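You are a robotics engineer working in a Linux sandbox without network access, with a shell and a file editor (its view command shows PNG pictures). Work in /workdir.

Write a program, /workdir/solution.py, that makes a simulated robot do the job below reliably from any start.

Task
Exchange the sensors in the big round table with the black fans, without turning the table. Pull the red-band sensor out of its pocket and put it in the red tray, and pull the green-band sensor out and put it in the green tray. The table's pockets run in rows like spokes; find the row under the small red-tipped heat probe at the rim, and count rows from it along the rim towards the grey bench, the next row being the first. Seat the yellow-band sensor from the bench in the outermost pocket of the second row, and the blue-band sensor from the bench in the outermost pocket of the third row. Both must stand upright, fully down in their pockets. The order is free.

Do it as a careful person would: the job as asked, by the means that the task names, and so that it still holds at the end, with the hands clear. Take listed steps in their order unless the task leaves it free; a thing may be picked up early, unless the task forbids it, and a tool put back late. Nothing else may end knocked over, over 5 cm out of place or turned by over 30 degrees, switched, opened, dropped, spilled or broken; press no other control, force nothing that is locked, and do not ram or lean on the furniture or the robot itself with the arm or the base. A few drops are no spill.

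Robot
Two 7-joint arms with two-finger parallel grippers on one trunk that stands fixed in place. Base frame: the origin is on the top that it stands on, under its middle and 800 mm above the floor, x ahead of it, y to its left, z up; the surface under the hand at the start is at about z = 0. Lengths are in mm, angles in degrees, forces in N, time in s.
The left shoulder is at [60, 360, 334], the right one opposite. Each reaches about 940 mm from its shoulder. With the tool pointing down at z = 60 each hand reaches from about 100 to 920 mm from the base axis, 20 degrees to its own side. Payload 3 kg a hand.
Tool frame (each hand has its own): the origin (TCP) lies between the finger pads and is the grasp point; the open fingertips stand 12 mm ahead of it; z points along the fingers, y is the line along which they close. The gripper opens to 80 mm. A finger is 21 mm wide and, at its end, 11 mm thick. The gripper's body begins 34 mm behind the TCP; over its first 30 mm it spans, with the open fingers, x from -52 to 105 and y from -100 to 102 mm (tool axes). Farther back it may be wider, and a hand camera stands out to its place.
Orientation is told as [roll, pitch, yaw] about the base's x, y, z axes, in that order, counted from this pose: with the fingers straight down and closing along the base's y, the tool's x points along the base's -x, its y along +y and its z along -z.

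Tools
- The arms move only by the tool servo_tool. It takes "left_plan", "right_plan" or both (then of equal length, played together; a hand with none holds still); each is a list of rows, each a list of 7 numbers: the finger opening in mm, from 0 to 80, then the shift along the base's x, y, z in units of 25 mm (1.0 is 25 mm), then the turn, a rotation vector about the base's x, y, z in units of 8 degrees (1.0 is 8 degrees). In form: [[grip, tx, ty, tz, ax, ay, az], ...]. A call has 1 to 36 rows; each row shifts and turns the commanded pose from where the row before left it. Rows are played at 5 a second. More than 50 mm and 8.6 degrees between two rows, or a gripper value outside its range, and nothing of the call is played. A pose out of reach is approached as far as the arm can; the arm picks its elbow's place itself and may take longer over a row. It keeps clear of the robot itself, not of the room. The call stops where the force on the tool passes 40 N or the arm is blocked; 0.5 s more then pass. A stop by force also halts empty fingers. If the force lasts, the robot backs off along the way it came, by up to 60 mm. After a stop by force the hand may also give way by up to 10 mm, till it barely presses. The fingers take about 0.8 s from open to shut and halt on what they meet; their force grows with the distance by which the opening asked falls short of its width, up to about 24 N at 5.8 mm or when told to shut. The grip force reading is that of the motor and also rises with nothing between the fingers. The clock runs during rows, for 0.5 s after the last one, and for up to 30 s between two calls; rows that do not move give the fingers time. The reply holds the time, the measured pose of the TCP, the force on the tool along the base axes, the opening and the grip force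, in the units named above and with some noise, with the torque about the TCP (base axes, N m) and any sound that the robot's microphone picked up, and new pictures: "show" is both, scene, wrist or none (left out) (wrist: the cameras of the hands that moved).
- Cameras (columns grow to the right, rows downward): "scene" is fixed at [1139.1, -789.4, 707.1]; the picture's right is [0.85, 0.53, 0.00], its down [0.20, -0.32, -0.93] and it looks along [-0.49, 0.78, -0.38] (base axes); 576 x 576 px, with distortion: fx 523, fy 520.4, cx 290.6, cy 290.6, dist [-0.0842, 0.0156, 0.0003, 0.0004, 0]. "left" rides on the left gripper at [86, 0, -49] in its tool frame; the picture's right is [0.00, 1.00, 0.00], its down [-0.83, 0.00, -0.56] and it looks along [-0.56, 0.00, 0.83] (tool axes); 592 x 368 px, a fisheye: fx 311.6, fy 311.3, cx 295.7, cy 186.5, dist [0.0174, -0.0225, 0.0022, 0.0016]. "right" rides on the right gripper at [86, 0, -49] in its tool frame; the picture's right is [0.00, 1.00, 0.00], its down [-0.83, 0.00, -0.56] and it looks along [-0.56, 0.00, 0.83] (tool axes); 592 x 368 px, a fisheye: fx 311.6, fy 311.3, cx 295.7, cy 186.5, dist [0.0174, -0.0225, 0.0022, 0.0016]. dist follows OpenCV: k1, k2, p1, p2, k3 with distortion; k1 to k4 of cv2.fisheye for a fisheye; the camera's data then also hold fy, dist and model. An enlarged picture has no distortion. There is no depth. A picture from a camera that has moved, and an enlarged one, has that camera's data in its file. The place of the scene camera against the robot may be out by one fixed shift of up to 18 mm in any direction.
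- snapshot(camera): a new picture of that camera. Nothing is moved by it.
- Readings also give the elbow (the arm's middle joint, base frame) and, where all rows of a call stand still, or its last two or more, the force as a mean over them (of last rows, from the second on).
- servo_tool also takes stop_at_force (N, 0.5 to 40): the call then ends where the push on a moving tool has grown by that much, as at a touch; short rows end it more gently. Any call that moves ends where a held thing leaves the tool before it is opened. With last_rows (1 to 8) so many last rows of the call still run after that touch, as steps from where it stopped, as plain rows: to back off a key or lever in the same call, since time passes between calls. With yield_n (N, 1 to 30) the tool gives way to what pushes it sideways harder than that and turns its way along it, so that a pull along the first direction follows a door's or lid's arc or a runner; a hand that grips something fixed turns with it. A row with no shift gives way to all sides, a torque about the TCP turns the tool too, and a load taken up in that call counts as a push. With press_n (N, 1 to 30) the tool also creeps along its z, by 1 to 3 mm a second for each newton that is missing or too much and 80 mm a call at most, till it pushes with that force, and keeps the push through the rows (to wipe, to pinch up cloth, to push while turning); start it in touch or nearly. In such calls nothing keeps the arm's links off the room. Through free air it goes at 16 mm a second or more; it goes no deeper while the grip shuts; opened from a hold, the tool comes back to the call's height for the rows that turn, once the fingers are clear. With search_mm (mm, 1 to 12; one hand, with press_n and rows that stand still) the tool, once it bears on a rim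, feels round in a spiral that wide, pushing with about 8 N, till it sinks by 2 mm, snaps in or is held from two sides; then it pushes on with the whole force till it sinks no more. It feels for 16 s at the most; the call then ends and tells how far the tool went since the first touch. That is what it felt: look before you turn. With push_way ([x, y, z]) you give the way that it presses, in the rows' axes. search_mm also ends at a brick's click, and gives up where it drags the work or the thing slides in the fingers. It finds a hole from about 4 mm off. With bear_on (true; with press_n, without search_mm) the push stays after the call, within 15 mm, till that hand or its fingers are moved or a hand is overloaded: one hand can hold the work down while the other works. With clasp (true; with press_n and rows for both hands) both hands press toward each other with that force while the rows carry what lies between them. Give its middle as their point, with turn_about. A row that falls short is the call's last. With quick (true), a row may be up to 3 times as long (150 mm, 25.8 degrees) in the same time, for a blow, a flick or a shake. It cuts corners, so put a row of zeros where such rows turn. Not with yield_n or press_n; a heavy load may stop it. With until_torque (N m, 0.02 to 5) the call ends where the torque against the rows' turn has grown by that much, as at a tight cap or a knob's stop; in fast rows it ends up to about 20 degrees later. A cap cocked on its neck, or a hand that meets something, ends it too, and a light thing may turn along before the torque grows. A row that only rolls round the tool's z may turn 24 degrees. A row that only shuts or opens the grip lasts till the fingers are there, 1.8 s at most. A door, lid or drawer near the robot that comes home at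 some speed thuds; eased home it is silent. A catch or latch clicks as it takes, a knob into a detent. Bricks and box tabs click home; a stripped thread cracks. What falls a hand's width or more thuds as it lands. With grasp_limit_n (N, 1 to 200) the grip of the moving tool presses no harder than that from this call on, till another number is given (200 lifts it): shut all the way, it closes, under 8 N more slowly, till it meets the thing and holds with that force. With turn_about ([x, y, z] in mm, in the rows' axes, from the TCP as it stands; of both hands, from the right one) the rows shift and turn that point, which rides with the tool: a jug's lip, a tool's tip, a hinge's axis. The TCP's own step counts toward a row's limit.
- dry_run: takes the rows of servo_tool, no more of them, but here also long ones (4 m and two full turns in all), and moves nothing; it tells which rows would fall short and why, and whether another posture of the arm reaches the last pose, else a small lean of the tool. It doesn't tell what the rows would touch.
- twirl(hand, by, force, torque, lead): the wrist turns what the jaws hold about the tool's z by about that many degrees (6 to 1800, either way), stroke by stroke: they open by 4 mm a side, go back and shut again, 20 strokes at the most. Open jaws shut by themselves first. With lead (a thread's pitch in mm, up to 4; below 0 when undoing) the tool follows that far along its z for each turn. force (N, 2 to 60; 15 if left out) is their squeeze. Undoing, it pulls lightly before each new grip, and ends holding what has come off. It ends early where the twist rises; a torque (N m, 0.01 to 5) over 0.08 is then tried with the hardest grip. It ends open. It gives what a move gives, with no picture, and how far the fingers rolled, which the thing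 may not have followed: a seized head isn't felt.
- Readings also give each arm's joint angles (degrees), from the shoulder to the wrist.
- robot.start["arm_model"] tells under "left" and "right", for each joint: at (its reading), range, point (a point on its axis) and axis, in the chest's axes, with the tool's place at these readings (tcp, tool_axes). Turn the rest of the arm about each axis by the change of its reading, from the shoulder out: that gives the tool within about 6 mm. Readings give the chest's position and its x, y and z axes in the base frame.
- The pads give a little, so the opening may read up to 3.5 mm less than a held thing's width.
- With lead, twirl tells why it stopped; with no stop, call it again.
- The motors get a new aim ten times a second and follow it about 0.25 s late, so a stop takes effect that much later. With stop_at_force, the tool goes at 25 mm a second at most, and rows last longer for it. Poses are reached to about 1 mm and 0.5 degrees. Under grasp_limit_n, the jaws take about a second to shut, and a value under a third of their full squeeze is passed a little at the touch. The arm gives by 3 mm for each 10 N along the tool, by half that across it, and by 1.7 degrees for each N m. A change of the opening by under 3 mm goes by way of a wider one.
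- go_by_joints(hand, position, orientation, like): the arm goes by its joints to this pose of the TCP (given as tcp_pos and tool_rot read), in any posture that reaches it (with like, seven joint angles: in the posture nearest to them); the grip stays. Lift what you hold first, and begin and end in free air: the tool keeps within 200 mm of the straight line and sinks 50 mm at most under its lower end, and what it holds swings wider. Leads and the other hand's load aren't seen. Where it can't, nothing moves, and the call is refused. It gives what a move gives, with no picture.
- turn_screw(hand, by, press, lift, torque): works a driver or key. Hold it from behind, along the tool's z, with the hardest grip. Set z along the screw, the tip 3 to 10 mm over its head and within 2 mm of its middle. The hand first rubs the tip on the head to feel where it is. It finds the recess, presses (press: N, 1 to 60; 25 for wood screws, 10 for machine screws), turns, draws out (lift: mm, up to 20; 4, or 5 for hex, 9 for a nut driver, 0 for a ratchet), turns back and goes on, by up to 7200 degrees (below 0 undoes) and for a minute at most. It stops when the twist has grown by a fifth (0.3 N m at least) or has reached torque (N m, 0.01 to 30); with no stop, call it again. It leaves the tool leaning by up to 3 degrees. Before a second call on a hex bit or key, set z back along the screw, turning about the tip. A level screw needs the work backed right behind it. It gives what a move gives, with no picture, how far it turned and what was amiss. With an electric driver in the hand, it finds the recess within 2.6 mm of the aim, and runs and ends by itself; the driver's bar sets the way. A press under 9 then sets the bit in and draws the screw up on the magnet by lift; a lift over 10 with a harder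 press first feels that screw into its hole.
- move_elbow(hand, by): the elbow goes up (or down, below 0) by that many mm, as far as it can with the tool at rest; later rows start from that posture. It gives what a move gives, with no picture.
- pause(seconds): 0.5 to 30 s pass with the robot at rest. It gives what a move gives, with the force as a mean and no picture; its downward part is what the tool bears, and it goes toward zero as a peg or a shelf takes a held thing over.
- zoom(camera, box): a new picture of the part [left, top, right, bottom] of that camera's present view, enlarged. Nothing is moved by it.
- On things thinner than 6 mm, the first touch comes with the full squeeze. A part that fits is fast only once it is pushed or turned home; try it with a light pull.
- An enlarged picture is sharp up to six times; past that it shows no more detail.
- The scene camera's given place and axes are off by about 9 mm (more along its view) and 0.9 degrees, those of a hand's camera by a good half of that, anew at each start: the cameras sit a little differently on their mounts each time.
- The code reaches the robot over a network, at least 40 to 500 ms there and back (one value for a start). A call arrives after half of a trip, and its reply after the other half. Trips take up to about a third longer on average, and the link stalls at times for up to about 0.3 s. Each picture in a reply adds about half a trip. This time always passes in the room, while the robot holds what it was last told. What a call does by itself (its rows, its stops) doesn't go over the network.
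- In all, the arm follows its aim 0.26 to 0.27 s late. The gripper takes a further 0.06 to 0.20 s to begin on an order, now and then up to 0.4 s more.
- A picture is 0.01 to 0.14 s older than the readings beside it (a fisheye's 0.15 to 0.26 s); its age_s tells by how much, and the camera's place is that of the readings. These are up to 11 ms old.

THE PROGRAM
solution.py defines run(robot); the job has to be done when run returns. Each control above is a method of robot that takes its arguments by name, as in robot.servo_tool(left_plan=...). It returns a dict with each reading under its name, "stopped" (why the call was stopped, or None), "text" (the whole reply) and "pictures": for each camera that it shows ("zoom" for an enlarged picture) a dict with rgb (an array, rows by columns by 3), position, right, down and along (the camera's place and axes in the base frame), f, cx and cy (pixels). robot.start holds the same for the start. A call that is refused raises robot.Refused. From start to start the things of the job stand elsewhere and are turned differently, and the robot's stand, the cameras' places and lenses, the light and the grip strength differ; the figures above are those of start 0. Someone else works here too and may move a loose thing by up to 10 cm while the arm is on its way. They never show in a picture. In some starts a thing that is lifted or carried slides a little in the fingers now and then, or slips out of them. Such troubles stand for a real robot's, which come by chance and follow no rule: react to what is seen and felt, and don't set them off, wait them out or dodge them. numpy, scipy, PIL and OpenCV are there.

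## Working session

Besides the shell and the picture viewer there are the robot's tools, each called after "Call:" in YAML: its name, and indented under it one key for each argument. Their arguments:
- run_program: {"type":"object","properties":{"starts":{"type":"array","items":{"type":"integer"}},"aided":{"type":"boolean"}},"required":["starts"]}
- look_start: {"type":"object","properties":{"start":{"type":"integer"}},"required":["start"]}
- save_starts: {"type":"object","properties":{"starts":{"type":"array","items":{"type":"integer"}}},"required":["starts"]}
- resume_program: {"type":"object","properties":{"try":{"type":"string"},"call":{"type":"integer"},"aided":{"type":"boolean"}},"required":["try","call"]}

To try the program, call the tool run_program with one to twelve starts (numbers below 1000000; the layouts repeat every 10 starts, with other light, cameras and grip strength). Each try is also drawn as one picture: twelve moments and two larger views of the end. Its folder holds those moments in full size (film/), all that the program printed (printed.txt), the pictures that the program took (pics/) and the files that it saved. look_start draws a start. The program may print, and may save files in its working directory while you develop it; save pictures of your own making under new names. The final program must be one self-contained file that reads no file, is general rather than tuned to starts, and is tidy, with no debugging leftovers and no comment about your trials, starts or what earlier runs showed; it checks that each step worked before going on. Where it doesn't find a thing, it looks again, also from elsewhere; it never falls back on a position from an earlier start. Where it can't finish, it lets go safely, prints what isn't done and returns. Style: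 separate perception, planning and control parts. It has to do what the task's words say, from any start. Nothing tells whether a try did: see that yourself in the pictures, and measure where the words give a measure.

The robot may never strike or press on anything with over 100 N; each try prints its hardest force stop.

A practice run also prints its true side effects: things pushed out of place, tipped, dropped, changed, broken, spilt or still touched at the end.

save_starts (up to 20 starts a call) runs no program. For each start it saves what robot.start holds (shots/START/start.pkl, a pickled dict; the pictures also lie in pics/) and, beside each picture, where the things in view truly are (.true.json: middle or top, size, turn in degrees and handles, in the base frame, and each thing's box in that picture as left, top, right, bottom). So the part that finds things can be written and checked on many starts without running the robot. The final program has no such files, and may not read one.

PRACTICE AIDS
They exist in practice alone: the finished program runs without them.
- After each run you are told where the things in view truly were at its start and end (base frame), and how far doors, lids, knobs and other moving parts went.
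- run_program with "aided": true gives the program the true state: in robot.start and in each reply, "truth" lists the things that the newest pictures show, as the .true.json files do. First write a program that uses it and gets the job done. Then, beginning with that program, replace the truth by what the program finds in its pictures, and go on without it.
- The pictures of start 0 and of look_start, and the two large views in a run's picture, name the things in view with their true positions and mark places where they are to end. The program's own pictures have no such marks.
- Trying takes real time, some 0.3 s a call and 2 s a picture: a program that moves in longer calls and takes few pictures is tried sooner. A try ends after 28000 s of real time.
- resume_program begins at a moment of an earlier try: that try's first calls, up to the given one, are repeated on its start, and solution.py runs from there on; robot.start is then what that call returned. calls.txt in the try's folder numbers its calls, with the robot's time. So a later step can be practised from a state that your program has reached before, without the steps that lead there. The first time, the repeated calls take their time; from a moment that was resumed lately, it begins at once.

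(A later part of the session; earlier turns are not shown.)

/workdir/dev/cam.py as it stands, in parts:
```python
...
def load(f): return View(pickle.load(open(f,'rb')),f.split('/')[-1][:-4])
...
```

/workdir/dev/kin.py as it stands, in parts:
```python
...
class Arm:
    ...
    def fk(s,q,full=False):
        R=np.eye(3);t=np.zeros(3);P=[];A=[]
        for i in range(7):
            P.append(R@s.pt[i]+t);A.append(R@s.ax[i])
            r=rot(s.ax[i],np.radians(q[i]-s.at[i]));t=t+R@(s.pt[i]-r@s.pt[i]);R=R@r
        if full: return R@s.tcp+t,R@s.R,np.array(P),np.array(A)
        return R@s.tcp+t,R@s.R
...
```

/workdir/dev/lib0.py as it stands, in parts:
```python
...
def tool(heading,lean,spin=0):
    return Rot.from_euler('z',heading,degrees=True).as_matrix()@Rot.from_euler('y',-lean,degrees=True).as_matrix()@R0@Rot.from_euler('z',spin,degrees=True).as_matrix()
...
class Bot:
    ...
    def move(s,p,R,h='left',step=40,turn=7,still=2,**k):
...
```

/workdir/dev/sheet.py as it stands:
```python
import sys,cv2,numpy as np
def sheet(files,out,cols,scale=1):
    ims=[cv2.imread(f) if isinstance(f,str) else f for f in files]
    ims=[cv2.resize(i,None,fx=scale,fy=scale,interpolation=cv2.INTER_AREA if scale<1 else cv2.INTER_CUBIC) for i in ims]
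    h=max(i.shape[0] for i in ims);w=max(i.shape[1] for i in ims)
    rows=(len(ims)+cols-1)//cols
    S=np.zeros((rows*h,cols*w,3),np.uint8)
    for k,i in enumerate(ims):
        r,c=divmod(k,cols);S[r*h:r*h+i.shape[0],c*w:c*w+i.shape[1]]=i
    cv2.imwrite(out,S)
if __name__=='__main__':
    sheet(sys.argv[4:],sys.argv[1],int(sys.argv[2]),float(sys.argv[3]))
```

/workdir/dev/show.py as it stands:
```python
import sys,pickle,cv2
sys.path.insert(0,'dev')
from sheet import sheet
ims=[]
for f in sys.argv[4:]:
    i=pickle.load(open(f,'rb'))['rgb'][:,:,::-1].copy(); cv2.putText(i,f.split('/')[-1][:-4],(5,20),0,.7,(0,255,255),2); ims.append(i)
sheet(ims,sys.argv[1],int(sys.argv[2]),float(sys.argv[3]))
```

```bash
cd /workdir; R=runs/004_start5; head -16 $R/printed.txt | cut -c1-420; python3 dev/show.py dev/a.png 5 0.6 $R/{r0z,r2z,r3z,r4z,t3z,y0z,y1z,y3z,s1z,s2z}.pkl
```

```text
move right [ 400 -400  380] err [ 1.4 -0.9  0.8] [0. 0. 0.] F [0.0, 0.3, -0.1] w 80.0 q [12.9, -40.7, -16.5, 147.2, -11.2, 72.6, 3.6] stop None t 3.3
move left [550 350 330] err [ 1.3 -1.  -0.2] [0.2 0.1 0. ] F [-1.3, 0.4, 0.4] w 80.4 q [0.5, -9.3, 0.8, 129.5, 0.0, 59.9, -78.7] stop None t 6.7
move left [650 300 300] err [ 0.2  0.  -1.3] [ 0.  -0.1 -0.1] F [0.1, 0.0, -0.2] w 80.4 q [2.9, 9.4, 3.0, 111.6, -0.6, 58.9, -148.9] stop None t 9.9
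move left [909.8 180.5 223.5] err [ 3.3  0.1 -1.2] [-0.1  0.1 -0.1] F [-0.4, -0.4, 0.2] w 46.0 q [29.2, 56.9, -24.8, 65.9, -55.1, 24.8, -87.3] stop None t 12.7
{'stopped': None, 'text': 'every row is in reach', 'every row is in reach': '', 'pictures': {}}
move left [933.3 191.5 173.5] err [-2.5  1.8  0.6] [-0.   0.1  0. ] F [0.2, 0.2, -0.9] w 46.0 q [25.8, 65.4, -24.2, 57.3, -53.9, 24.3, -87.3] stop None t 14.5
move left [956.9 202.5 153.5] err [ 0.1 -0.3  0.3] [ 0.1 -0.3  0. ] F [-0.6, 1.4, -0.5] w 46.0 q [19.8, 77.1, -20.1, 38.3, -48.6, 28.8, -95.7] stop None t 17.2
grip 0 25.3 32.7 [0.0, -0.7, -0.3] [0.01, 0.01, 0.05] None
move left [956.9 202.5 173.5] err [-0.8 -2.1  0.9] [ 0.1 -0.3  0. ] F [-0.7, 0.0, 0.5] w 25.3 q [20.6, 73.5, -20.1, 42.1, -49.1, 28.5, -95.8] stop None t 21.3
move left [884.4 168.7 193.5] err [-0.4  0.  -0.8] [ 0.1 -0.3  0. ] F [0.3, -0.1, -0.9] w 24.9 q [36.7, 56.3, -32.3, 74.1, -57.1, 21.2, -78.7] stop None t 23.2
move left [600 200 150] err [ 2.  -1.5  2.1] [ 0.1 -0.3 -0.2] F [1.0, -1.4, 0.9] w 24.9 q [8.4, 15.1, 5.5, 135.4, -32.2, 11.5, -136.2] stop None t 25.8
move left [481 125  80] err [-2.3 -0.1 -1.4] [0.1 0.3 0.3] F [-0.4, 0.9, -0.5] w 24.9 q [8.3, 18.5, 18.8, 140.3, -15.2, 23.2, -147.5] stop None t 27.6
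move left [481 125  10] err [-1.6  0.4 20.8] [0.2 0.2 0.2] F [0.8, 0.5, 0.3] w 25.2 q [11.7, 26.3, 14.1, 138.2, -21.2, 17.6, -143.1] stop stopped in row 2 (left hand): the force on the tool changed by as much as was asked; the commanded pose now lies on the row's line, as far along as the tool got t 30.9
grip 44 44.3 0.0 [0.7, 0.2, -0.5] [-0.01, -0.01, 0.01] None
move left [481 125 150] err [-1.6 -1.5  0.3] [ 0.1 -0.  -0.2] F [-0.6, 1.1, -0.7] w 44.3 q [2.8, 7.5, 26.0, 141.0, -6.4, 32.4, -154.2] stop None t 34.3
move left [460 200 150] err [-0.2 -0.5  0.4] [-0.1 -0.3 -0.2] F [0.1, 0.4, 0.2] w 44.3 q [1.7, -0.3, 20.3, 150.8, 0.2, 29.2, -98.5] stop None t 37.6
```

View /workdir/dev/a.png

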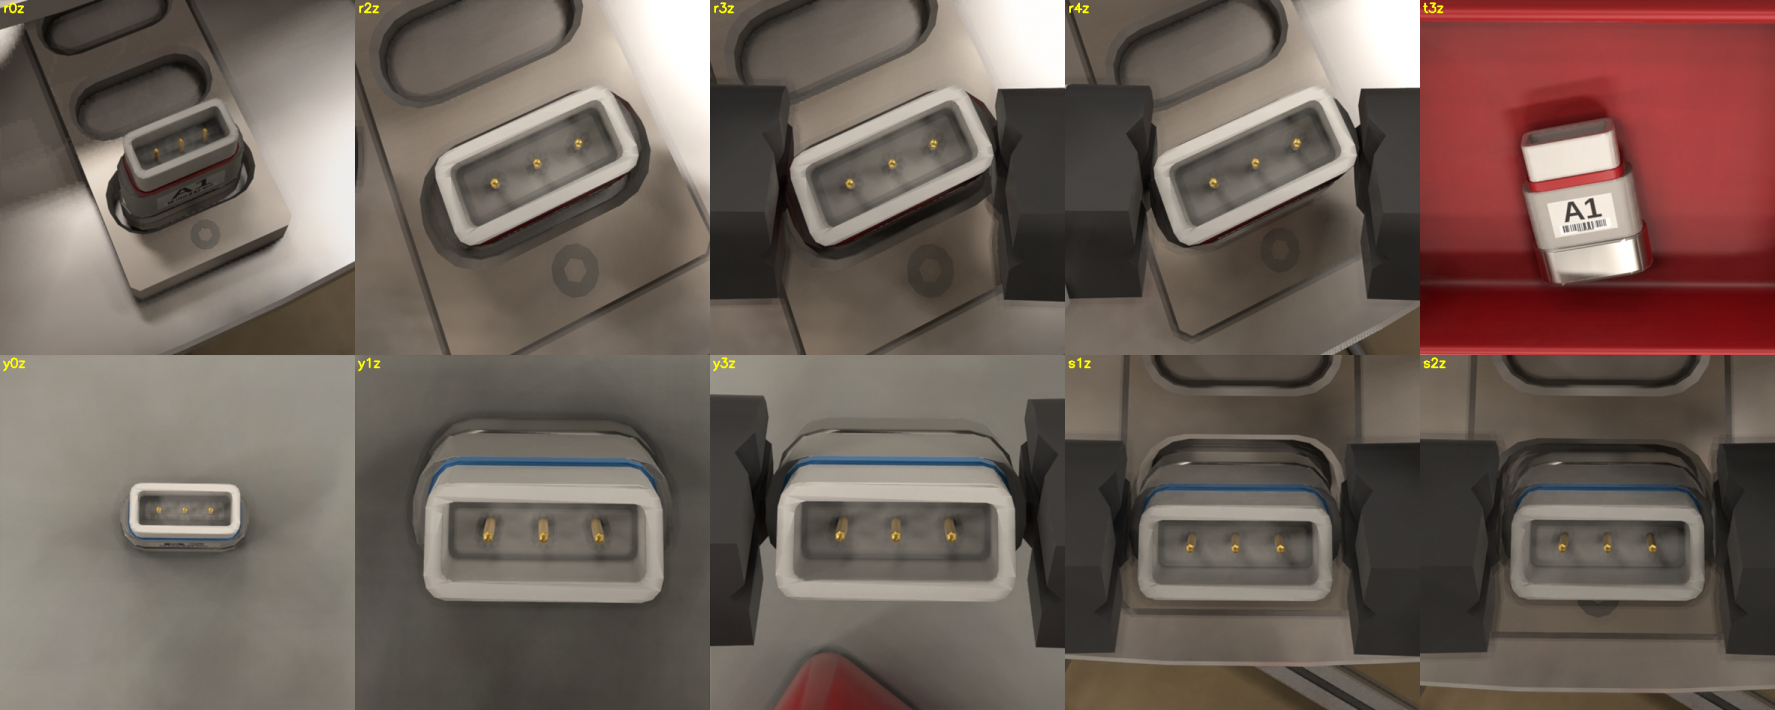

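```bash
cd /workdir; cat > dev/t6.py <<'E'
import sys;sys.path.insert(0,'dev')
import re,pickle,numpy as np
from kin import *
from lib0 import tool
st=pickle.load(open('shots/5/start.pkl','rb'));a=Arm(st)
Q=[np.array(eval(m)) for m in re.findall(r'move left.*? q (\[.*?\])',open('runs/004_start5/printed.txt').read())]
def follow(q,p1,R1,W,k0=0):
    p0,R0=a.fk(q);rv=Rot.from_matrix(R1@R0.T).as_rotvec();q=q.copy()
    for t in np.linspace(0,1,41)[1:]:
        p=p0+t*(p1-p0);R=Rot.from_rotvec(t*rv).as_matrix()@R0
        for _ in range(2):
            pp,RR,P,A=a.fk(q,True);J=np.r_[np.cross(A,pp-P).T,200*A.T]*W
            e=np.r_[p-pp,200*Rot.from_matrix(R@RR.T).as_rotvec()]
            q+=np.degrees(W*(J.T@np.linalg.solve(J@J.T+4*np.eye(6),e)))
    return q
for q0,q1 in zip(Q,Q[1:]):
    print(q1,(follow(q0,*a.fk(q1),np.ones(7))-q1).round(1))
E
python3 dev/t6.py
```

```text
[   2.9    9.4    3.   111.6   -0.6   58.9 -148.9] [ 0.1 -0.  -0.1  0.   0.  -0.  -0. ]
[ 29.2  56.9 -24.8  65.9 -55.1  24.8 -87.3] [ 1.1  0.4 -1.8  0.2  2.  -0.7 -0.7]
[ 25.8  65.4 -24.2  57.3 -53.9  24.3 -87.3] [ 0.1  0.  -0.1  0.   0.1 -0.  -0. ]
[ 19.8  77.1 -20.1  38.3 -48.6  28.8 -95.7] [ 0.   0.  -0.   0.   0.1 -0.  -0. ]
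[ 20.6  73.5 -20.1  42.1 -49.1  28.5 -95.8] [-0. -0.  0. -0. -0.  0.  0.]
[ 36.7  56.3 -32.3  74.1 -57.1  21.2 -78.7] [-1.8 -0.8  2.9 -0.4 -3.3  1.3  1.2]
[   8.4   15.1    5.5  135.4  -32.2   11.5 -136.2] [ 1.2 -0.  -1.1  0.1  0.9 -0.2 -0.6]
[   8.3   18.5   18.8  140.3  -15.2   23.2 -147.5] [-1.6  0.2  1.4 -0.1 -1.2  0.1  0.9]
[  11.7   26.3   14.1  138.2  -21.2   17.6 -143.1] [ 0.4 -0.1 -0.4  0.   0.5 -0.1 -0.4]
[   2.8    7.5   26.   141.    -6.4   32.4 -154.2] [ 1.5 -0.1 -1.5  0.   0.4 -0.  -0.3]
[  1.7  -0.3  20.3 150.8   0.2  29.2 -98.5] [-0.3 -0.   0.3 -0.   0.   0.  -0. ]
[ 16.3  25.6  16.  120.3 -28.   79.  -13.4] [-0.  0.  0. -0. -0.  0.  0.]
[ 16.   31.5  13.9 122.7 -31.5  71.4 -10.3] [-0.1  0.   0.1 -0.  -0.1  0.   0. ]
[ 15.2  32.5  12.7 125.5 -33.4  67.6  -9.3] [-0.  0.  0. -0. -0.  0.  0.]
[ 14.4  23.8  14.3 127.8 -30.3  72.7 -13. ] [-0.1  0.   0.1 -0.  -0.   0.   0. ]
[  4.    9.    8.2 134.1 -70.4  38.5 -60.1] [-0.3  0.   0.3 -0.  -0.   0.   0. ]
[ -1.6  36.6   5.   96.3 -77.7  23.9 -83.1] [-0.4  0.   0.6 -0.  -0.3  0.2  0.1]
[ -3.2  43.7   5.5  87.4 -74.6  23.7 -88.3] [-0.1  0.   0.1 -0.  -0.1  0.1  0. ]
[ -2.6  45.    4.9  86.7 -75.6  23.4 -86.9] [-0.  0.  0. -0. -0.  0.  0.]
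[ -2.2  33.1   6.2  98.  -73.9  25.  -87.2] [-0.3  0.   0.3 -0.  -0.2  0.1  0.1]
```

```bash
cd /workdir; cat > dev/e4.py <<'E'
def run(robot):
    import builtins
    b=Bot(robot); pr=builtins.print; builtins.print=lambda *a,**k:None
    b.move([400,-420,380],tool(0,0),'right')
    V=[([520,430,340],(0,0,0)),([480,400,340],(70,0,0)),([480,380,340],(0,0,0)),([480,330,340],(-70,0,0)),([450,250,340],(-140,0,0)),([420,400,340],(-175,0,0)),
       ([450,130,300],(-10,30,180)),([480,420,300],(0,30,180)),([690,520,320],(15,50,180)),([740,380,310],(35,45,180)),([720,220,320],(10,55,180))]
    for i,(p,o) in enumerate(V):
        b.move(p,tool(*o))
        if i!=2: robot.snapshot(camera='left')
    builtins.print=pr
    print(b.last['left_joint angles'],b.last['left_tcp_pos'])
E
cat dev/lib0.py dev/e4.py > solution.py
```

```text
(no output)
```

Call:
run_program:
  starts: [10,3,7,19,14,16]

```text
start 10: the program ran to its end; ended at 36 s after 22 calls; force stops 0; side effects: none; picture: runs/005_start10/film.png
truly, at the start (base frame, mm): red-band sensor middle [961.0, 304.0, 142.0], turned -41.0 degrees; red sorting tray middle [551.0, 79.0, 16.0], turned 38.0 degrees; green-band sensor middle [820.0, 521.0, 142.0], turned -70.0 degrees; green sorting tray middle [131.0, 170.0, 15.0], turned -67.0 degrees; yellow-band sensor middle [359.0, 236.0, 18.0], turned -78.0 degrees; fifth outer pocket top [901.0, 367.0, 124.0], turned -142.0 degrees; blue-band sensor middle [396.0, 187.0, 18.0], turned 65.0 degrees; fourth outer pocket top [853.0, 440.0, 124.0], turned -152.0 degrees; main switch middle [518.0, -30.0, 65.0], turned to 90.0 degrees (shut 0.0, open 90.0); fan switch middle [518.0, -95.0, 65.0], turned to 0.0 degrees (shut 0.0, open 120.0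); belt switch middle [518.0, -163.0, 65.0], turned to 0.0 degrees (shut -50.0, open 50.0); work carrier middle [560.0, 791.0, 93.0], turned -155.0 degrees; table direction switch middle [518.0, -230.0, 65.0], turned to 0.0 degrees (shut 0.0, open 90.0); reset button middle [579.0, -235.0, 57.0], slid to -0.0 (shut 0.0, open 4.0); pocket bar middle [315.0, 370.0, 6.0], turned -90.0 degrees; emergency stop button middle [600.0, -310.0, 80.0], slid to 0.0 (shut 0.0, open 8.0)
truly, at the end (base frame, mm): red-band sensor middle [961.0, 304.0, 142.0], turned -41.0 degrees; red sorting tray middle [551.0, 79.0, 16.0], turned 38.0 degrees; green-band sensor middle [820.0, 521.0, 142.0], turned -70.0 degrees; green sorting tray middle [131.0, 170.0, 15.0], turned -67.0 degrees; yellow-band sensor middle [359.0, 236.0, 18.0], turned -78.0 degrees; fifth outer pocket top [901.0, 367.0, 124.0], turned -142.0 degrees; blue-band sensor middle [396.0, 187.0, 18.0], turned 65.0 degrees; fourth outer pocket top [853.0, 440.0, 124.0], turned -152.0 degrees; tester contact arm middle [442.0, -392.0, 99.0], turned to 150.0 degrees (shut 0.0, open 150.0); fan impeller middle [974.0, 450.0, 209.0], turned to 0.0 degrees (shut 0.0, open 360.0); home button middle [518.0, -333.0, 57.0], slid to -0.0 (shut 0.0, open 4.0); test button middle [442.0, -528.0, 42.0], slid to -0.0 (shut 0.0, open 4.0); round fan middle [974.0, 450.0, 203.0], turned -158.0 degrees; work carrier middle [279.0, -320.0, 37.0], turned -90.0 degrees; sensor tester middle [460.0, -485.0, 46.0], turned -90.0 degrees; index button middle [518.0, -287.0, 57.0], slid to -0.0 (shut 0.0, open 4.0)
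truly, parts that move: main switch turns from 0 (shut) to 90 (open) degrees: 90 at the start, 90 to 90 on the way, 90 at the end; fan switch turns from 0 (shut) to 120 (open) degrees: 0 at the start, 0 to 0 on the way, 0 at the end; belt switch turns from -50 (shut) to 50 (open) degrees: 0 at the start, 0 to 0 on the way, 0 at the end; table direction switch turns from 0 (shut) to 90 (open) degrees: 0 at the start, 0 to 0 on the way, 0 at the end; reset button slides from 0 (shut) to 4 (open) mm: -0 at the start, -0 to -0 on the way, -0 at the end; emergency stop button slides from 0 (shut) to 8 (open) mm: 0 at the start, 0 to 0 on the way, 0 at the end; tester contact arm turns from 0 (shut) to 150 (open) degrees: 150 at the start, 150 to 150 on the way, 150 at the end; home button slides from 0 (shut) to 4 (open) mm: -0 at the start, -0 to -0 on the way, -0 at the end
[124.3, -31.3, -104.8, 118.1, -107.5, 39.7, -81.4] [719.6, 224.1, 321.0]

start 3: the program ran to its end; ended at 41 s after 22 calls; force stops 0; side effects: none; picture: runs/005_start3/film.png
truly, at the start (base frame, mm): red-band sensor middle [961.0, 354.0, 142.0], turned -41.0 degrees; red sorting tray middle [443.0, 214.0, 15.0], turned -166.0 degrees; green-band sensor middle [820.0, 571.0, 142.0], turned -70.0 degrees; green sorting tray middle [120.0, 127.0, 15.0], turned -159.0 degrees; yellow-band sensor middle [367.0, 550.0, 18.0], turned 54.0 degrees; fifth outer pocket top [901.0, 417.0, 124.0], turned -142.0 degrees; blue-band sensor middle [536.0, 491.0, 18.0], turned 95.0 degrees; fourth outer pocket top [853.0, 490.0, 124.0], turned -152.0 degrees; main switch middle [518.0, 20.0, 65.0], turned to 90.0 degrees (shut 0.0, open 90.0); fan switch middle [518.0, -45.0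, 65.0], turned to 0.0 degrees (shut 0.0, open 120.0); pocket bar middle [315.0, 420.0, 6.0], turned -90.0 degrees; pocket bar middle [245.0, 420.0, 6.0], turned -90.0 degrees; belt switch middle [518.0, -113.0, 65.0], turned to 0.0 degrees (shut -50.0, open 50.0); table direction switch middle [518.0, -180.0, 65.0], turned to 0.0 degrees (shut 0.0, open 90.0); reset button middle [579.0, -185.0, 57.0], slid to -0.0 (shut 0.0, open 4.0); bench scale middle [335.0, -35.0, 9.0], turned -90.0 degrees
truly, at the end (base frame, mm): red-band sensor middle [961.0, 354.0, 142.0], turned -41.0 degrees; red sorting tray middle [443.0, 214.0, 15.0], turned -166.0 degrees; green-band sensor middle [820.0, 571.0, 142.0], turned -70.0 degrees; green sorting tray middle [120.0, 127.0, 15.0], turned -159.0 degrees; yellow-band sensor middle [367.0, 550.0, 18.0], turned 54.0 degrees; fifth outer pocket top [901.0, 417.0, 124.0], turned -142.0 degrees; blue-band sensor middle [536.0, 491.0, 18.0], turned 95.0 degrees; fourth outer pocket top [853.0, 490.0, 124.0], turned -152.0 degrees; tester contact arm middle [442.0, -342.0, 99.0], turned to 150.0 degrees (shut 0.0, open 150.0); test button middle [442.0, -478.0, 42.0], slid to -0.0 (shut 0.0, open 4.0); sensor tester middle [460.0, -435.0, 46.0], turned -90.0 degrees; home button middle [518.0, -283.0, 57.0], slid to -0.0 (shut 0.0, open 4.0); main switch middle [518.0, 20.0, 65.0], turned to 90.0 degrees (shut 0.0, open 90.0); work carrier middle [279.0, -270.0, 37.0], turned -90.0 degrees; index button middle [518.0, -237.0, 57.0], slid to -0.0 (shut 0.0, open 4.0); emergency stop button middle [600.0, -260.0, 80.0], slid to 0.0 (shut 0.0, open 8.0)
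truly, parts that move: main switch turns from 0 (shut) to 90 (open) degrees: 90 at the start, 90 to 90 on the way, 90 at the end; fan switch turns from 0 (shut) to 120 (open) degrees: 0 at the start, 0 to 0 on the way, 0 at the end; belt switch turns from -50 (shut) to 50 (open) degrees: 0 at the start, 0 to 0 on the way, 0 at the end; table direction switch turns from 0 (shut) to 90 (open) degrees: 0 at the start, 0 to 0 on the way, 0 at the end; reset button slides from 0 (shut) to 4 (open) mm: -0 at the start, -0 to -0 on the way, -0 at the end; tester contact arm turns from 0 (shut) to 150 (open) degrees: 150 at the start, 150 to 150 on the way, 150 at the end; test button slides from 0 (shut) to 4 (open) mm: -0 at the start, -0 to -0 on the way, -0 at the end; home button slides from 0 (shut) to 4 (open) mm: -0 at the start, -0 to -0 on the way, -0 at the end
[124.3, -30.7, -104.8, 118.7, -107.5, 39.5, -80.6] [715.7, 220.7, 319.3]

start 7: the program ran to its end; ended at 42 s after 22 calls; force stops 0; side effects: none; picture: runs/005_start7/film.png
truly, at the start (base frame, mm): red-band sensor middle [961.0, 354.0, 142.0], turned -41.0 degrees; red sorting tray middle [547.0, 133.0, 16.0], turned -149.0 degrees; green-band sensor middle [819.0, 571.0, 142.0], turned -70.0 degrees; green sorting tray middle [115.0, 159.0, 15.0], turned 113.0 degrees; yellow-band sensor middle [349.0, 222.0, 18.0], turned -42.0 degrees; fifth outer pocket top [901.0, 417.0, 124.0], turned -142.0 degrees; blue-band sensor middle [326.0, 562.0, 18.0], turned 5.0 degrees; fourth outer pocket top [853.0, 490.0, 124.0], turned -152.0 degrees; main switch middle [518.0, 20.0, 65.0], turned to 90.0 degrees (shut 0.0, open 90.0); fan switch middle [518.0, -45.0, 65.0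], turned to 0.0 degrees (shut 0.0, open 120.0); belt switch middle [518.0, -113.0, 65.0], turned to 0.0 degrees (shut -50.0, open 50.0); table direction switch middle [518.0, -180.0, 65.0], turned to 0.0 degrees (shut 0.0, open 90.0); reset button middle [579.0, -185.0, 57.0], slid to -0.0 (shut 0.0, open 4.0); bench scale middle [335.0, -35.0, 9.0], turned -90.0 degrees; index button middle [518.0, -237.0, 57.0], slid to -0.0 (shut 0.0, open 4.0); pocket bar middle [315.0, 420.0, 6.0], turned -90.0 degrees
truly, at the end (base frame, mm): red-band sensor middle [961.0, 354.0, 142.0], turned -41.0 degrees; red sorting tray middle [547.0, 133.0, 16.0], turned -149.0 degrees; green-band sensor middle [819.0, 571.0, 142.0], turned -70.0 degrees; green sorting tray middle [115.0, 159.0, 15.0], turned 113.0 degrees; yellow-band sensor middle [349.0, 222.0, 18.0], turned -42.0 degrees; fifth outer pocket top [901.0, 417.0, 124.0], turned -142.0 degrees; blue-band sensor middle [326.0, 562.0, 18.0], turned 5.0 degrees; fourth outer pocket top [853.0, 490.0, 124.0], turned -152.0 degrees; tester contact arm middle [442.0, -342.0, 99.0], turned to 150.0 degrees (shut 0.0, open 150.0); test button middle [442.0, -478.0, 42.0], slid to -0.0 (shut 0.0, open 4.0); sensor tester middle [460.0, -435.0, 46.0], turned -90.0 degrees; home button middle [518.0, -283.0, 57.0], slid to -0.0 (shut 0.0, open 4.0); main switch middle [518.0, 20.0, 65.0], turned to 90.0 degrees (shut 0.0, open 90.0); work carrier middle [279.0, -270.0, 37.0], turned -90.0 degrees; index button middle [518.0, -237.0, 57.0], slid to -0.0 (shut 0.0, open 4.0); fan impeller middle [974.0, 500.0, 209.0], turned to 0.0 degrees (shut 0.0, open 360.0)
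truly, parts that move: main switch turns from 0 (shut) to 90 (open) degrees: 90 at the start, 90 to 90 on the way, 90 at the end; fan switch turns from 0 (shut) to 120 (open) degrees: 0 at the start, 0 to 0 on the way, 0 at the end; belt switch turns from -50 (shut) to 50 (open) degrees: 0 at the start, 0 to 0 on the way, 0 at the end; table direction switch turns from 0 (shut) to 90 (open) degrees: 0 at the start, 0 to 0 on the way, 0 at the end; reset button slides from 0 (shut) to 4 (open) mm: -0 at the start, -0 to -0 on the way, -0 at the end; index button slides from 0 (shut) to 4 (open) mm: -0 at the start, -0 to -0 on the way, -0 at the end; tester contact arm turns from 0 (shut) to 150 (open) degrees: 150 at the start, 150 to 150 on the way, 150 at the end; test button slides from 0 (shut) to 4 (open) mm: -0 at the start, -0 to -0 on the way, -0 at the end
[123.7, -35.1, -102.5, 118.1, -109.2, 43.3, -82.1] [720.3, 220.2, 317.9]

start 19: the program ran to its end; ended at 40 s after 22 calls; force stops 0; side effects: none; picture: runs/005_start19/film.png
truly, at the start (base frame, mm): red-band sensor middle [938.0, 266.0, 138.0], turned -127.0 degrees; red sorting tray middle [619.0, 201.0, 15.0], turned 106.0 degrees; green-band sensor middle [820.0, 471.0, 142.0], turned -70.0 degrees; green sorting tray middle [376.0, 113.0, 15.0], turned -88.0 degrees; yellow-band sensor middle [415.0, 250.0, 18.0], turned 138.0 degrees; fifth outer pocket top [901.0, 317.0, 124.0], turned -142.0 degrees; blue-band sensor middle [396.0, 289.0, 18.0], turned -17.0 degrees; fourth outer pocket top [853.0, 390.0, 124.0], turned -152.0 degrees; main switch middle [518.0, -80.0, 65.0], turned to 90.0 degrees (shut 0.0, open 90.0); pocket bar middle [315.0, 320.0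, 6.0], turned -90.0 degrees; pocket bar middle [245.0, 320.0, 6.0], turned -90.0 degrees; fan switch middle [518.0, -145.0, 65.0], turned to 0.0 degrees (shut 0.0, open 120.0); belt switch middle [518.0, -213.0, 65.0], turned to 0.0 degrees (shut -50.0, open 50.0); table direction switch middle [518.0, -280.0, 65.0], turned to 0.0 degrees (shut 0.0, open 90.0); bench scale middle [335.0, -135.0, 9.0], turned -90.0 degrees
truly, at the end (base frame, mm): red-band sensor middle [938.0, 266.0, 138.0], turned -127.0 degrees; red sorting tray middle [619.0, 201.0, 15.0], turned 106.0 degrees; green-band sensor middle [820.0, 471.0, 142.0], turned -70.0 degrees; green sorting tray middle [376.0, 113.0, 15.0], turned -88.0 degrees; yellow-band sensor middle [415.0, 250.0, 18.0], turned 138.0 degrees; fifth outer pocket top [901.0, 317.0, 124.0], turned -142.0 degrees; blue-band sensor middle [396.0, 289.0, 18.0], turned -17.0 degrees; fourth outer pocket top [853.0, 390.0, 124.0], turned -152.0 degrees; tester contact arm middle [442.0, -442.0, 99.0], turned to 150.0 degrees (shut 0.0, open 150.0); fan impeller middle [974.0, 400.0, 209.0], turned to 0.0 degrees (shut 0.0, open 360.0); round fan middle [974.0, 400.0, 203.0], turned -158.0 degrees; home button middle [518.0, -383.0, 57.0], slid to -0.0 (shut 0.0, open 4.0); index button middle [518.0, -337.0, 57.0], slid to -0.0 (shut 0.0, open 4.0); work carrier middle [279.0, -370.0, 37.0], turned -90.0 degrees; table direction switch middle [518.0, -280.0, 65.0], turned to 0.0 degrees (shut 0.0, open 90.0); emergency stop button middle [600.0, -360.0, 80.0], slid to 0.0 (shut 0.0, open 8.0)
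truly, parts that move: main switch turns from 0 (shut) to 90 (open) degrees: 90 at the start, 90 to 90 on the way, 90 at the end; fan switch turns from 0 (shut) to 120 (open) degrees: 0 at the start, 0 to 0 on the way, 0 at the end; belt switch turns from -50 (shut) to 50 (open) degrees: 0 at the start, 0 to 0 on the way, 0 at the end; table direction switch turns from 0 (shut) to 90 (open) degrees: 0 at the start, 0 to 0 on the way, 0 at the end; tester contact arm turns from 0 (shut) to 150 (open) degrees: 150 at the start, 150 to 150 on the way, 150 at the end; home button slides from 0 (shut) to 4 (open) mm: -0 at the start, -0 to -0 on the way, -0 at the end; index button slides from 0 (shut) to 4 (open) mm: -0 at the start, -0 to -0 on the way, -0 at the end; emergency stop button slides from 0 (shut) to 8 (open) mm: 0 at the start, 0 to 0 on the way, 0 at the end
[123.0, -36.4, -101.3, 118.2, -109.6, 44.3, -82.7] [720.2, 220.2, 319.2]

start 14: the program ran to its end; ended at 35 s after 22 calls; force stops 0; side effects: none; picture: runs/005_start14/film.png
truly, at the start (base frame, mm): red-band sensor middle [961.0, 304.0, 142.0], turned -41.0 degrees; red sorting tray middle [524.0, 119.0, 15.0], turned 47.0 degrees; green-band sensor middle [820.0, 521.0, 142.0], turned -70.0 degrees; green sorting tray middle [375.0, 199.0, 15.0], turned 8.0 degrees; yellow-band sensor middle [628.0, 206.0, 18.0], turned -5.0 degrees; fifth outer pocket top [901.0, 367.0, 124.0], turned -142.0 degrees; blue-band sensor middle [415.0, 297.0, 18.0], turned 133.0 degrees; fourth outer pocket top [853.0, 440.0, 124.0], turned -152.0 degrees; main switch middle [518.0, -30.0, 65.0], turned to 90.0 degrees (shut 0.0, open 90.0); fan switch middle [518.0, -95.0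, 65.0], turned to 0.0 degrees (shut 0.0, open 120.0); belt switch middle [518.0, -163.0, 65.0], turned to 0.0 degrees (shut -50.0, open 50.0); table direction switch middle [518.0, -230.0, 65.0], turned to 0.0 degrees (shut 0.0, open 90.0); work carrier middle [560.0, 791.0, 93.0], turned -155.0 degrees; reset button middle [579.0, -235.0, 57.0], slid to -0.0 (shut 0.0, open 4.0); pocket bar middle [315.0, 370.0, 6.0], turned -90.0 degrees
truly, at the end (base frame, mm): red-band sensor middle [961.0, 304.0, 142.0], turned -41.0 degrees; red sorting tray middle [524.0, 119.0, 15.0], turned 47.0 degrees; green-band sensor middle [820.0, 521.0, 142.0], turned -70.0 degrees; green sorting tray middle [375.0, 199.0, 15.0], turned 8.0 degrees; yellow-band sensor middle [628.0, 206.0, 18.0], turned -5.0 degrees; fifth outer pocket top [901.0, 367.0, 124.0], turned -142.0 degrees; blue-band sensor middle [415.0, 297.0, 18.0], turned 133.0 degrees; fourth outer pocket top [853.0, 440.0, 124.0], turned -152.0 degrees; tester contact arm middle [442.0, -392.0, 99.0], turned to 150.0 degrees (shut 0.0, open 150.0); home button middle [518.0, -333.0, 57.0], slid to -0.0 (shut 0.0, open 4.0); test button middle [442.0, -528.0, 42.0], slid to -0.0 (shut 0.0, open 4.0); fan impeller middle [974.0, 450.0, 209.0], turned to 0.0 degrees (shut 0.0, open 360.0); work carrier middle [279.0, -320.0, 37.0], turned -90.0 degrees; round fan middle [974.0, 450.0, 203.0], turned -158.0 degrees; sensor tester middle [460.0, -485.0, 46.0], turned -90.0 degrees; index button middle [518.0, -287.0, 57.0], slid to -0.0 (shut 0.0, open 4.0)
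truly, parts that move: main switch turns from 0 (shut) to 90 (open) degrees: 90 at the start, 90 to 90 on the way, 90 at the end; fan switch turns from 0 (shut) to 120 (open) degrees: 0 at the start, 0 to 0 on the way, 0 at the end; belt switch turns from -50 (shut) to 50 (open) degrees: 0 at the start, 0 to 0 on the way, 0 at the end; table direction switch turns from 0 (shut) to 90 (open) degrees: 0 at the start, 0 to 0 on the way, 0 at the end; reset button slides from 0 (shut) to 4 (open) mm: -0 at the start, -0 to -0 on the way, -0 at the end; tester contact arm turns from 0 (shut) to 150 (open) degrees: 150 at the start, 150 to 150 on the way, 150 at the end; home button slides from 0 (shut) to 4 (open) mm: -0 at the start, -0 to -0 on the way, -0 at the end; test button slides from 0 (shut) to 4 (open) mm: -0 at the start, -0 to -0 on the way, -0 at the end
[123.6, -34.9, -102.2, 118.1, -109.0, 43.6, -82.1] [720.3, 220.3, 320.0]

start 16: the program ran to its end; ended at 35 s after 22 calls; force stops 0; side effects: none; picture: runs/005_start16/film.png
truly, at the start (base frame, mm): red-band sensor middle [961.0, 204.0, 142.0], turned -41.0 degrees; red sorting tray middle [479.0, 17.0, 15.0], turned -128.0 degrees; green-band sensor middle [819.0, 421.0, 142.0], turned -70.0 degrees; green sorting tray middle [427.0, 177.0, 15.0], turned -52.0 degrees; yellow-band sensor middle [523.0, 247.0, 18.0], turned 100.0 degrees; fifth outer pocket top [901.0, 267.0, 124.0], turned -142.0 degrees; blue-band sensor middle [582.0, 242.0, 18.0], turned -21.0 degrees; fourth outer pocket top [853.0, 340.0, 124.0], turned -152.0 degrees; main switch middle [518.0, -130.0, 65.0], turned to 90.0 degrees (shut 0.0, open 90.0); work carrier middle [560.0, 691.0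, 93.0], turned -155.0 degrees; fan switch middle [518.0, -195.0, 65.0], turned to 0.0 degrees (shut 0.0, open 120.0); belt switch middle [518.0, -263.0, 65.0], turned to 0.0 degrees (shut -50.0, open 50.0)
truly, at the end (base frame, mm): red-band sensor middle [961.0, 204.0, 142.0], turned -41.0 degrees; red sorting tray middle [479.0, 17.0, 15.0], turned -128.0 degrees; green-band sensor middle [819.0, 421.0, 142.0], turned -70.0 degrees; green sorting tray middle [427.0, 177.0, 15.0], turned -52.0 degrees; yellow-band sensor middle [523.0, 247.0, 18.0], turned 100.0 degrees; fifth outer pocket top [901.0, 267.0, 124.0], turned -142.0 degrees; blue-band sensor middle [582.0, 242.0, 18.0], turned -21.0 degrees; fourth outer pocket top [853.0, 340.0, 124.0], turned -152.0 degrees; tester contact arm middle [442.0, -492.0, 99.0], turned to 150.0 degrees (shut 0.0, open 150.0); fan impeller middle [974.0, 350.0, 209.0], turned to 0.0 degrees (shut 0.0, open 360.0); round fan middle [974.0, 350.0, 203.0], turned -158.0 degrees; home button middle [518.0, -433.0, 57.0], slid to -0.0 (shut 0.0, open 4.0); index button middle [518.0, -387.0, 57.0], slid to -0.0 (shut 0.0, open 4.0); table direction switch middle [518.0, -330.0, 65.0], turned to 0.0 degrees (shut 0.0, open 90.0); work carrier middle [279.0, -420.0, 37.0], turned -90.0 degrees; emergency stop button middle [600.0, -410.0, 80.0], slid to 0.0 (shut 0.0, open 8.0)
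truly, parts that move: main switch turns from 0 (shut) to 90 (open) degrees: 90 at the start, 90 to 90 on the way, 90 at the end; fan switch turns from 0 (shut) to 120 (open) degrees: 0 at the start, 0 to 0 on the way, 0 at the end; belt switch turns from -50 (shut) to 50 (open) degrees: 0 at the start, 0 to 0 on the way, 0 at the end; tester contact arm turns from 0 (shut) to 150 (open) degrees: 150 at the start, 150 to 150 on the way, 150 at the end; home button slides from 0 (shut) to 4 (open) mm: -0 at the start, -0 to -0 on the way, -0 at the end; index button slides from 0 (shut) to 4 (open) mm: -0 at the start, -0 to -0 on the way, -0 at the end; table direction switch turns from 0 (shut) to 90 (open) degrees: 0 at the start, 0 to 0 on the way, 0 at the end; emergency stop button slides from 0 (shut) to 8 (open) mm: 0 at the start, 0 to 0 on the way, 0 at the end
[123.6, -35.0, -102.3, 118.0, -108.8, 43.4, -82.5] [720.9, 221.0, 320.0]
```

```bash
cd /workdir; python3 dev/sheet.py dev/a.png 4 0.75 $(ls runs/005_start7/pics/*_left.png | tail -10) $(ls runs/005_start19/pics/*_left.png | tail -2)
```

```text
(no output)
```

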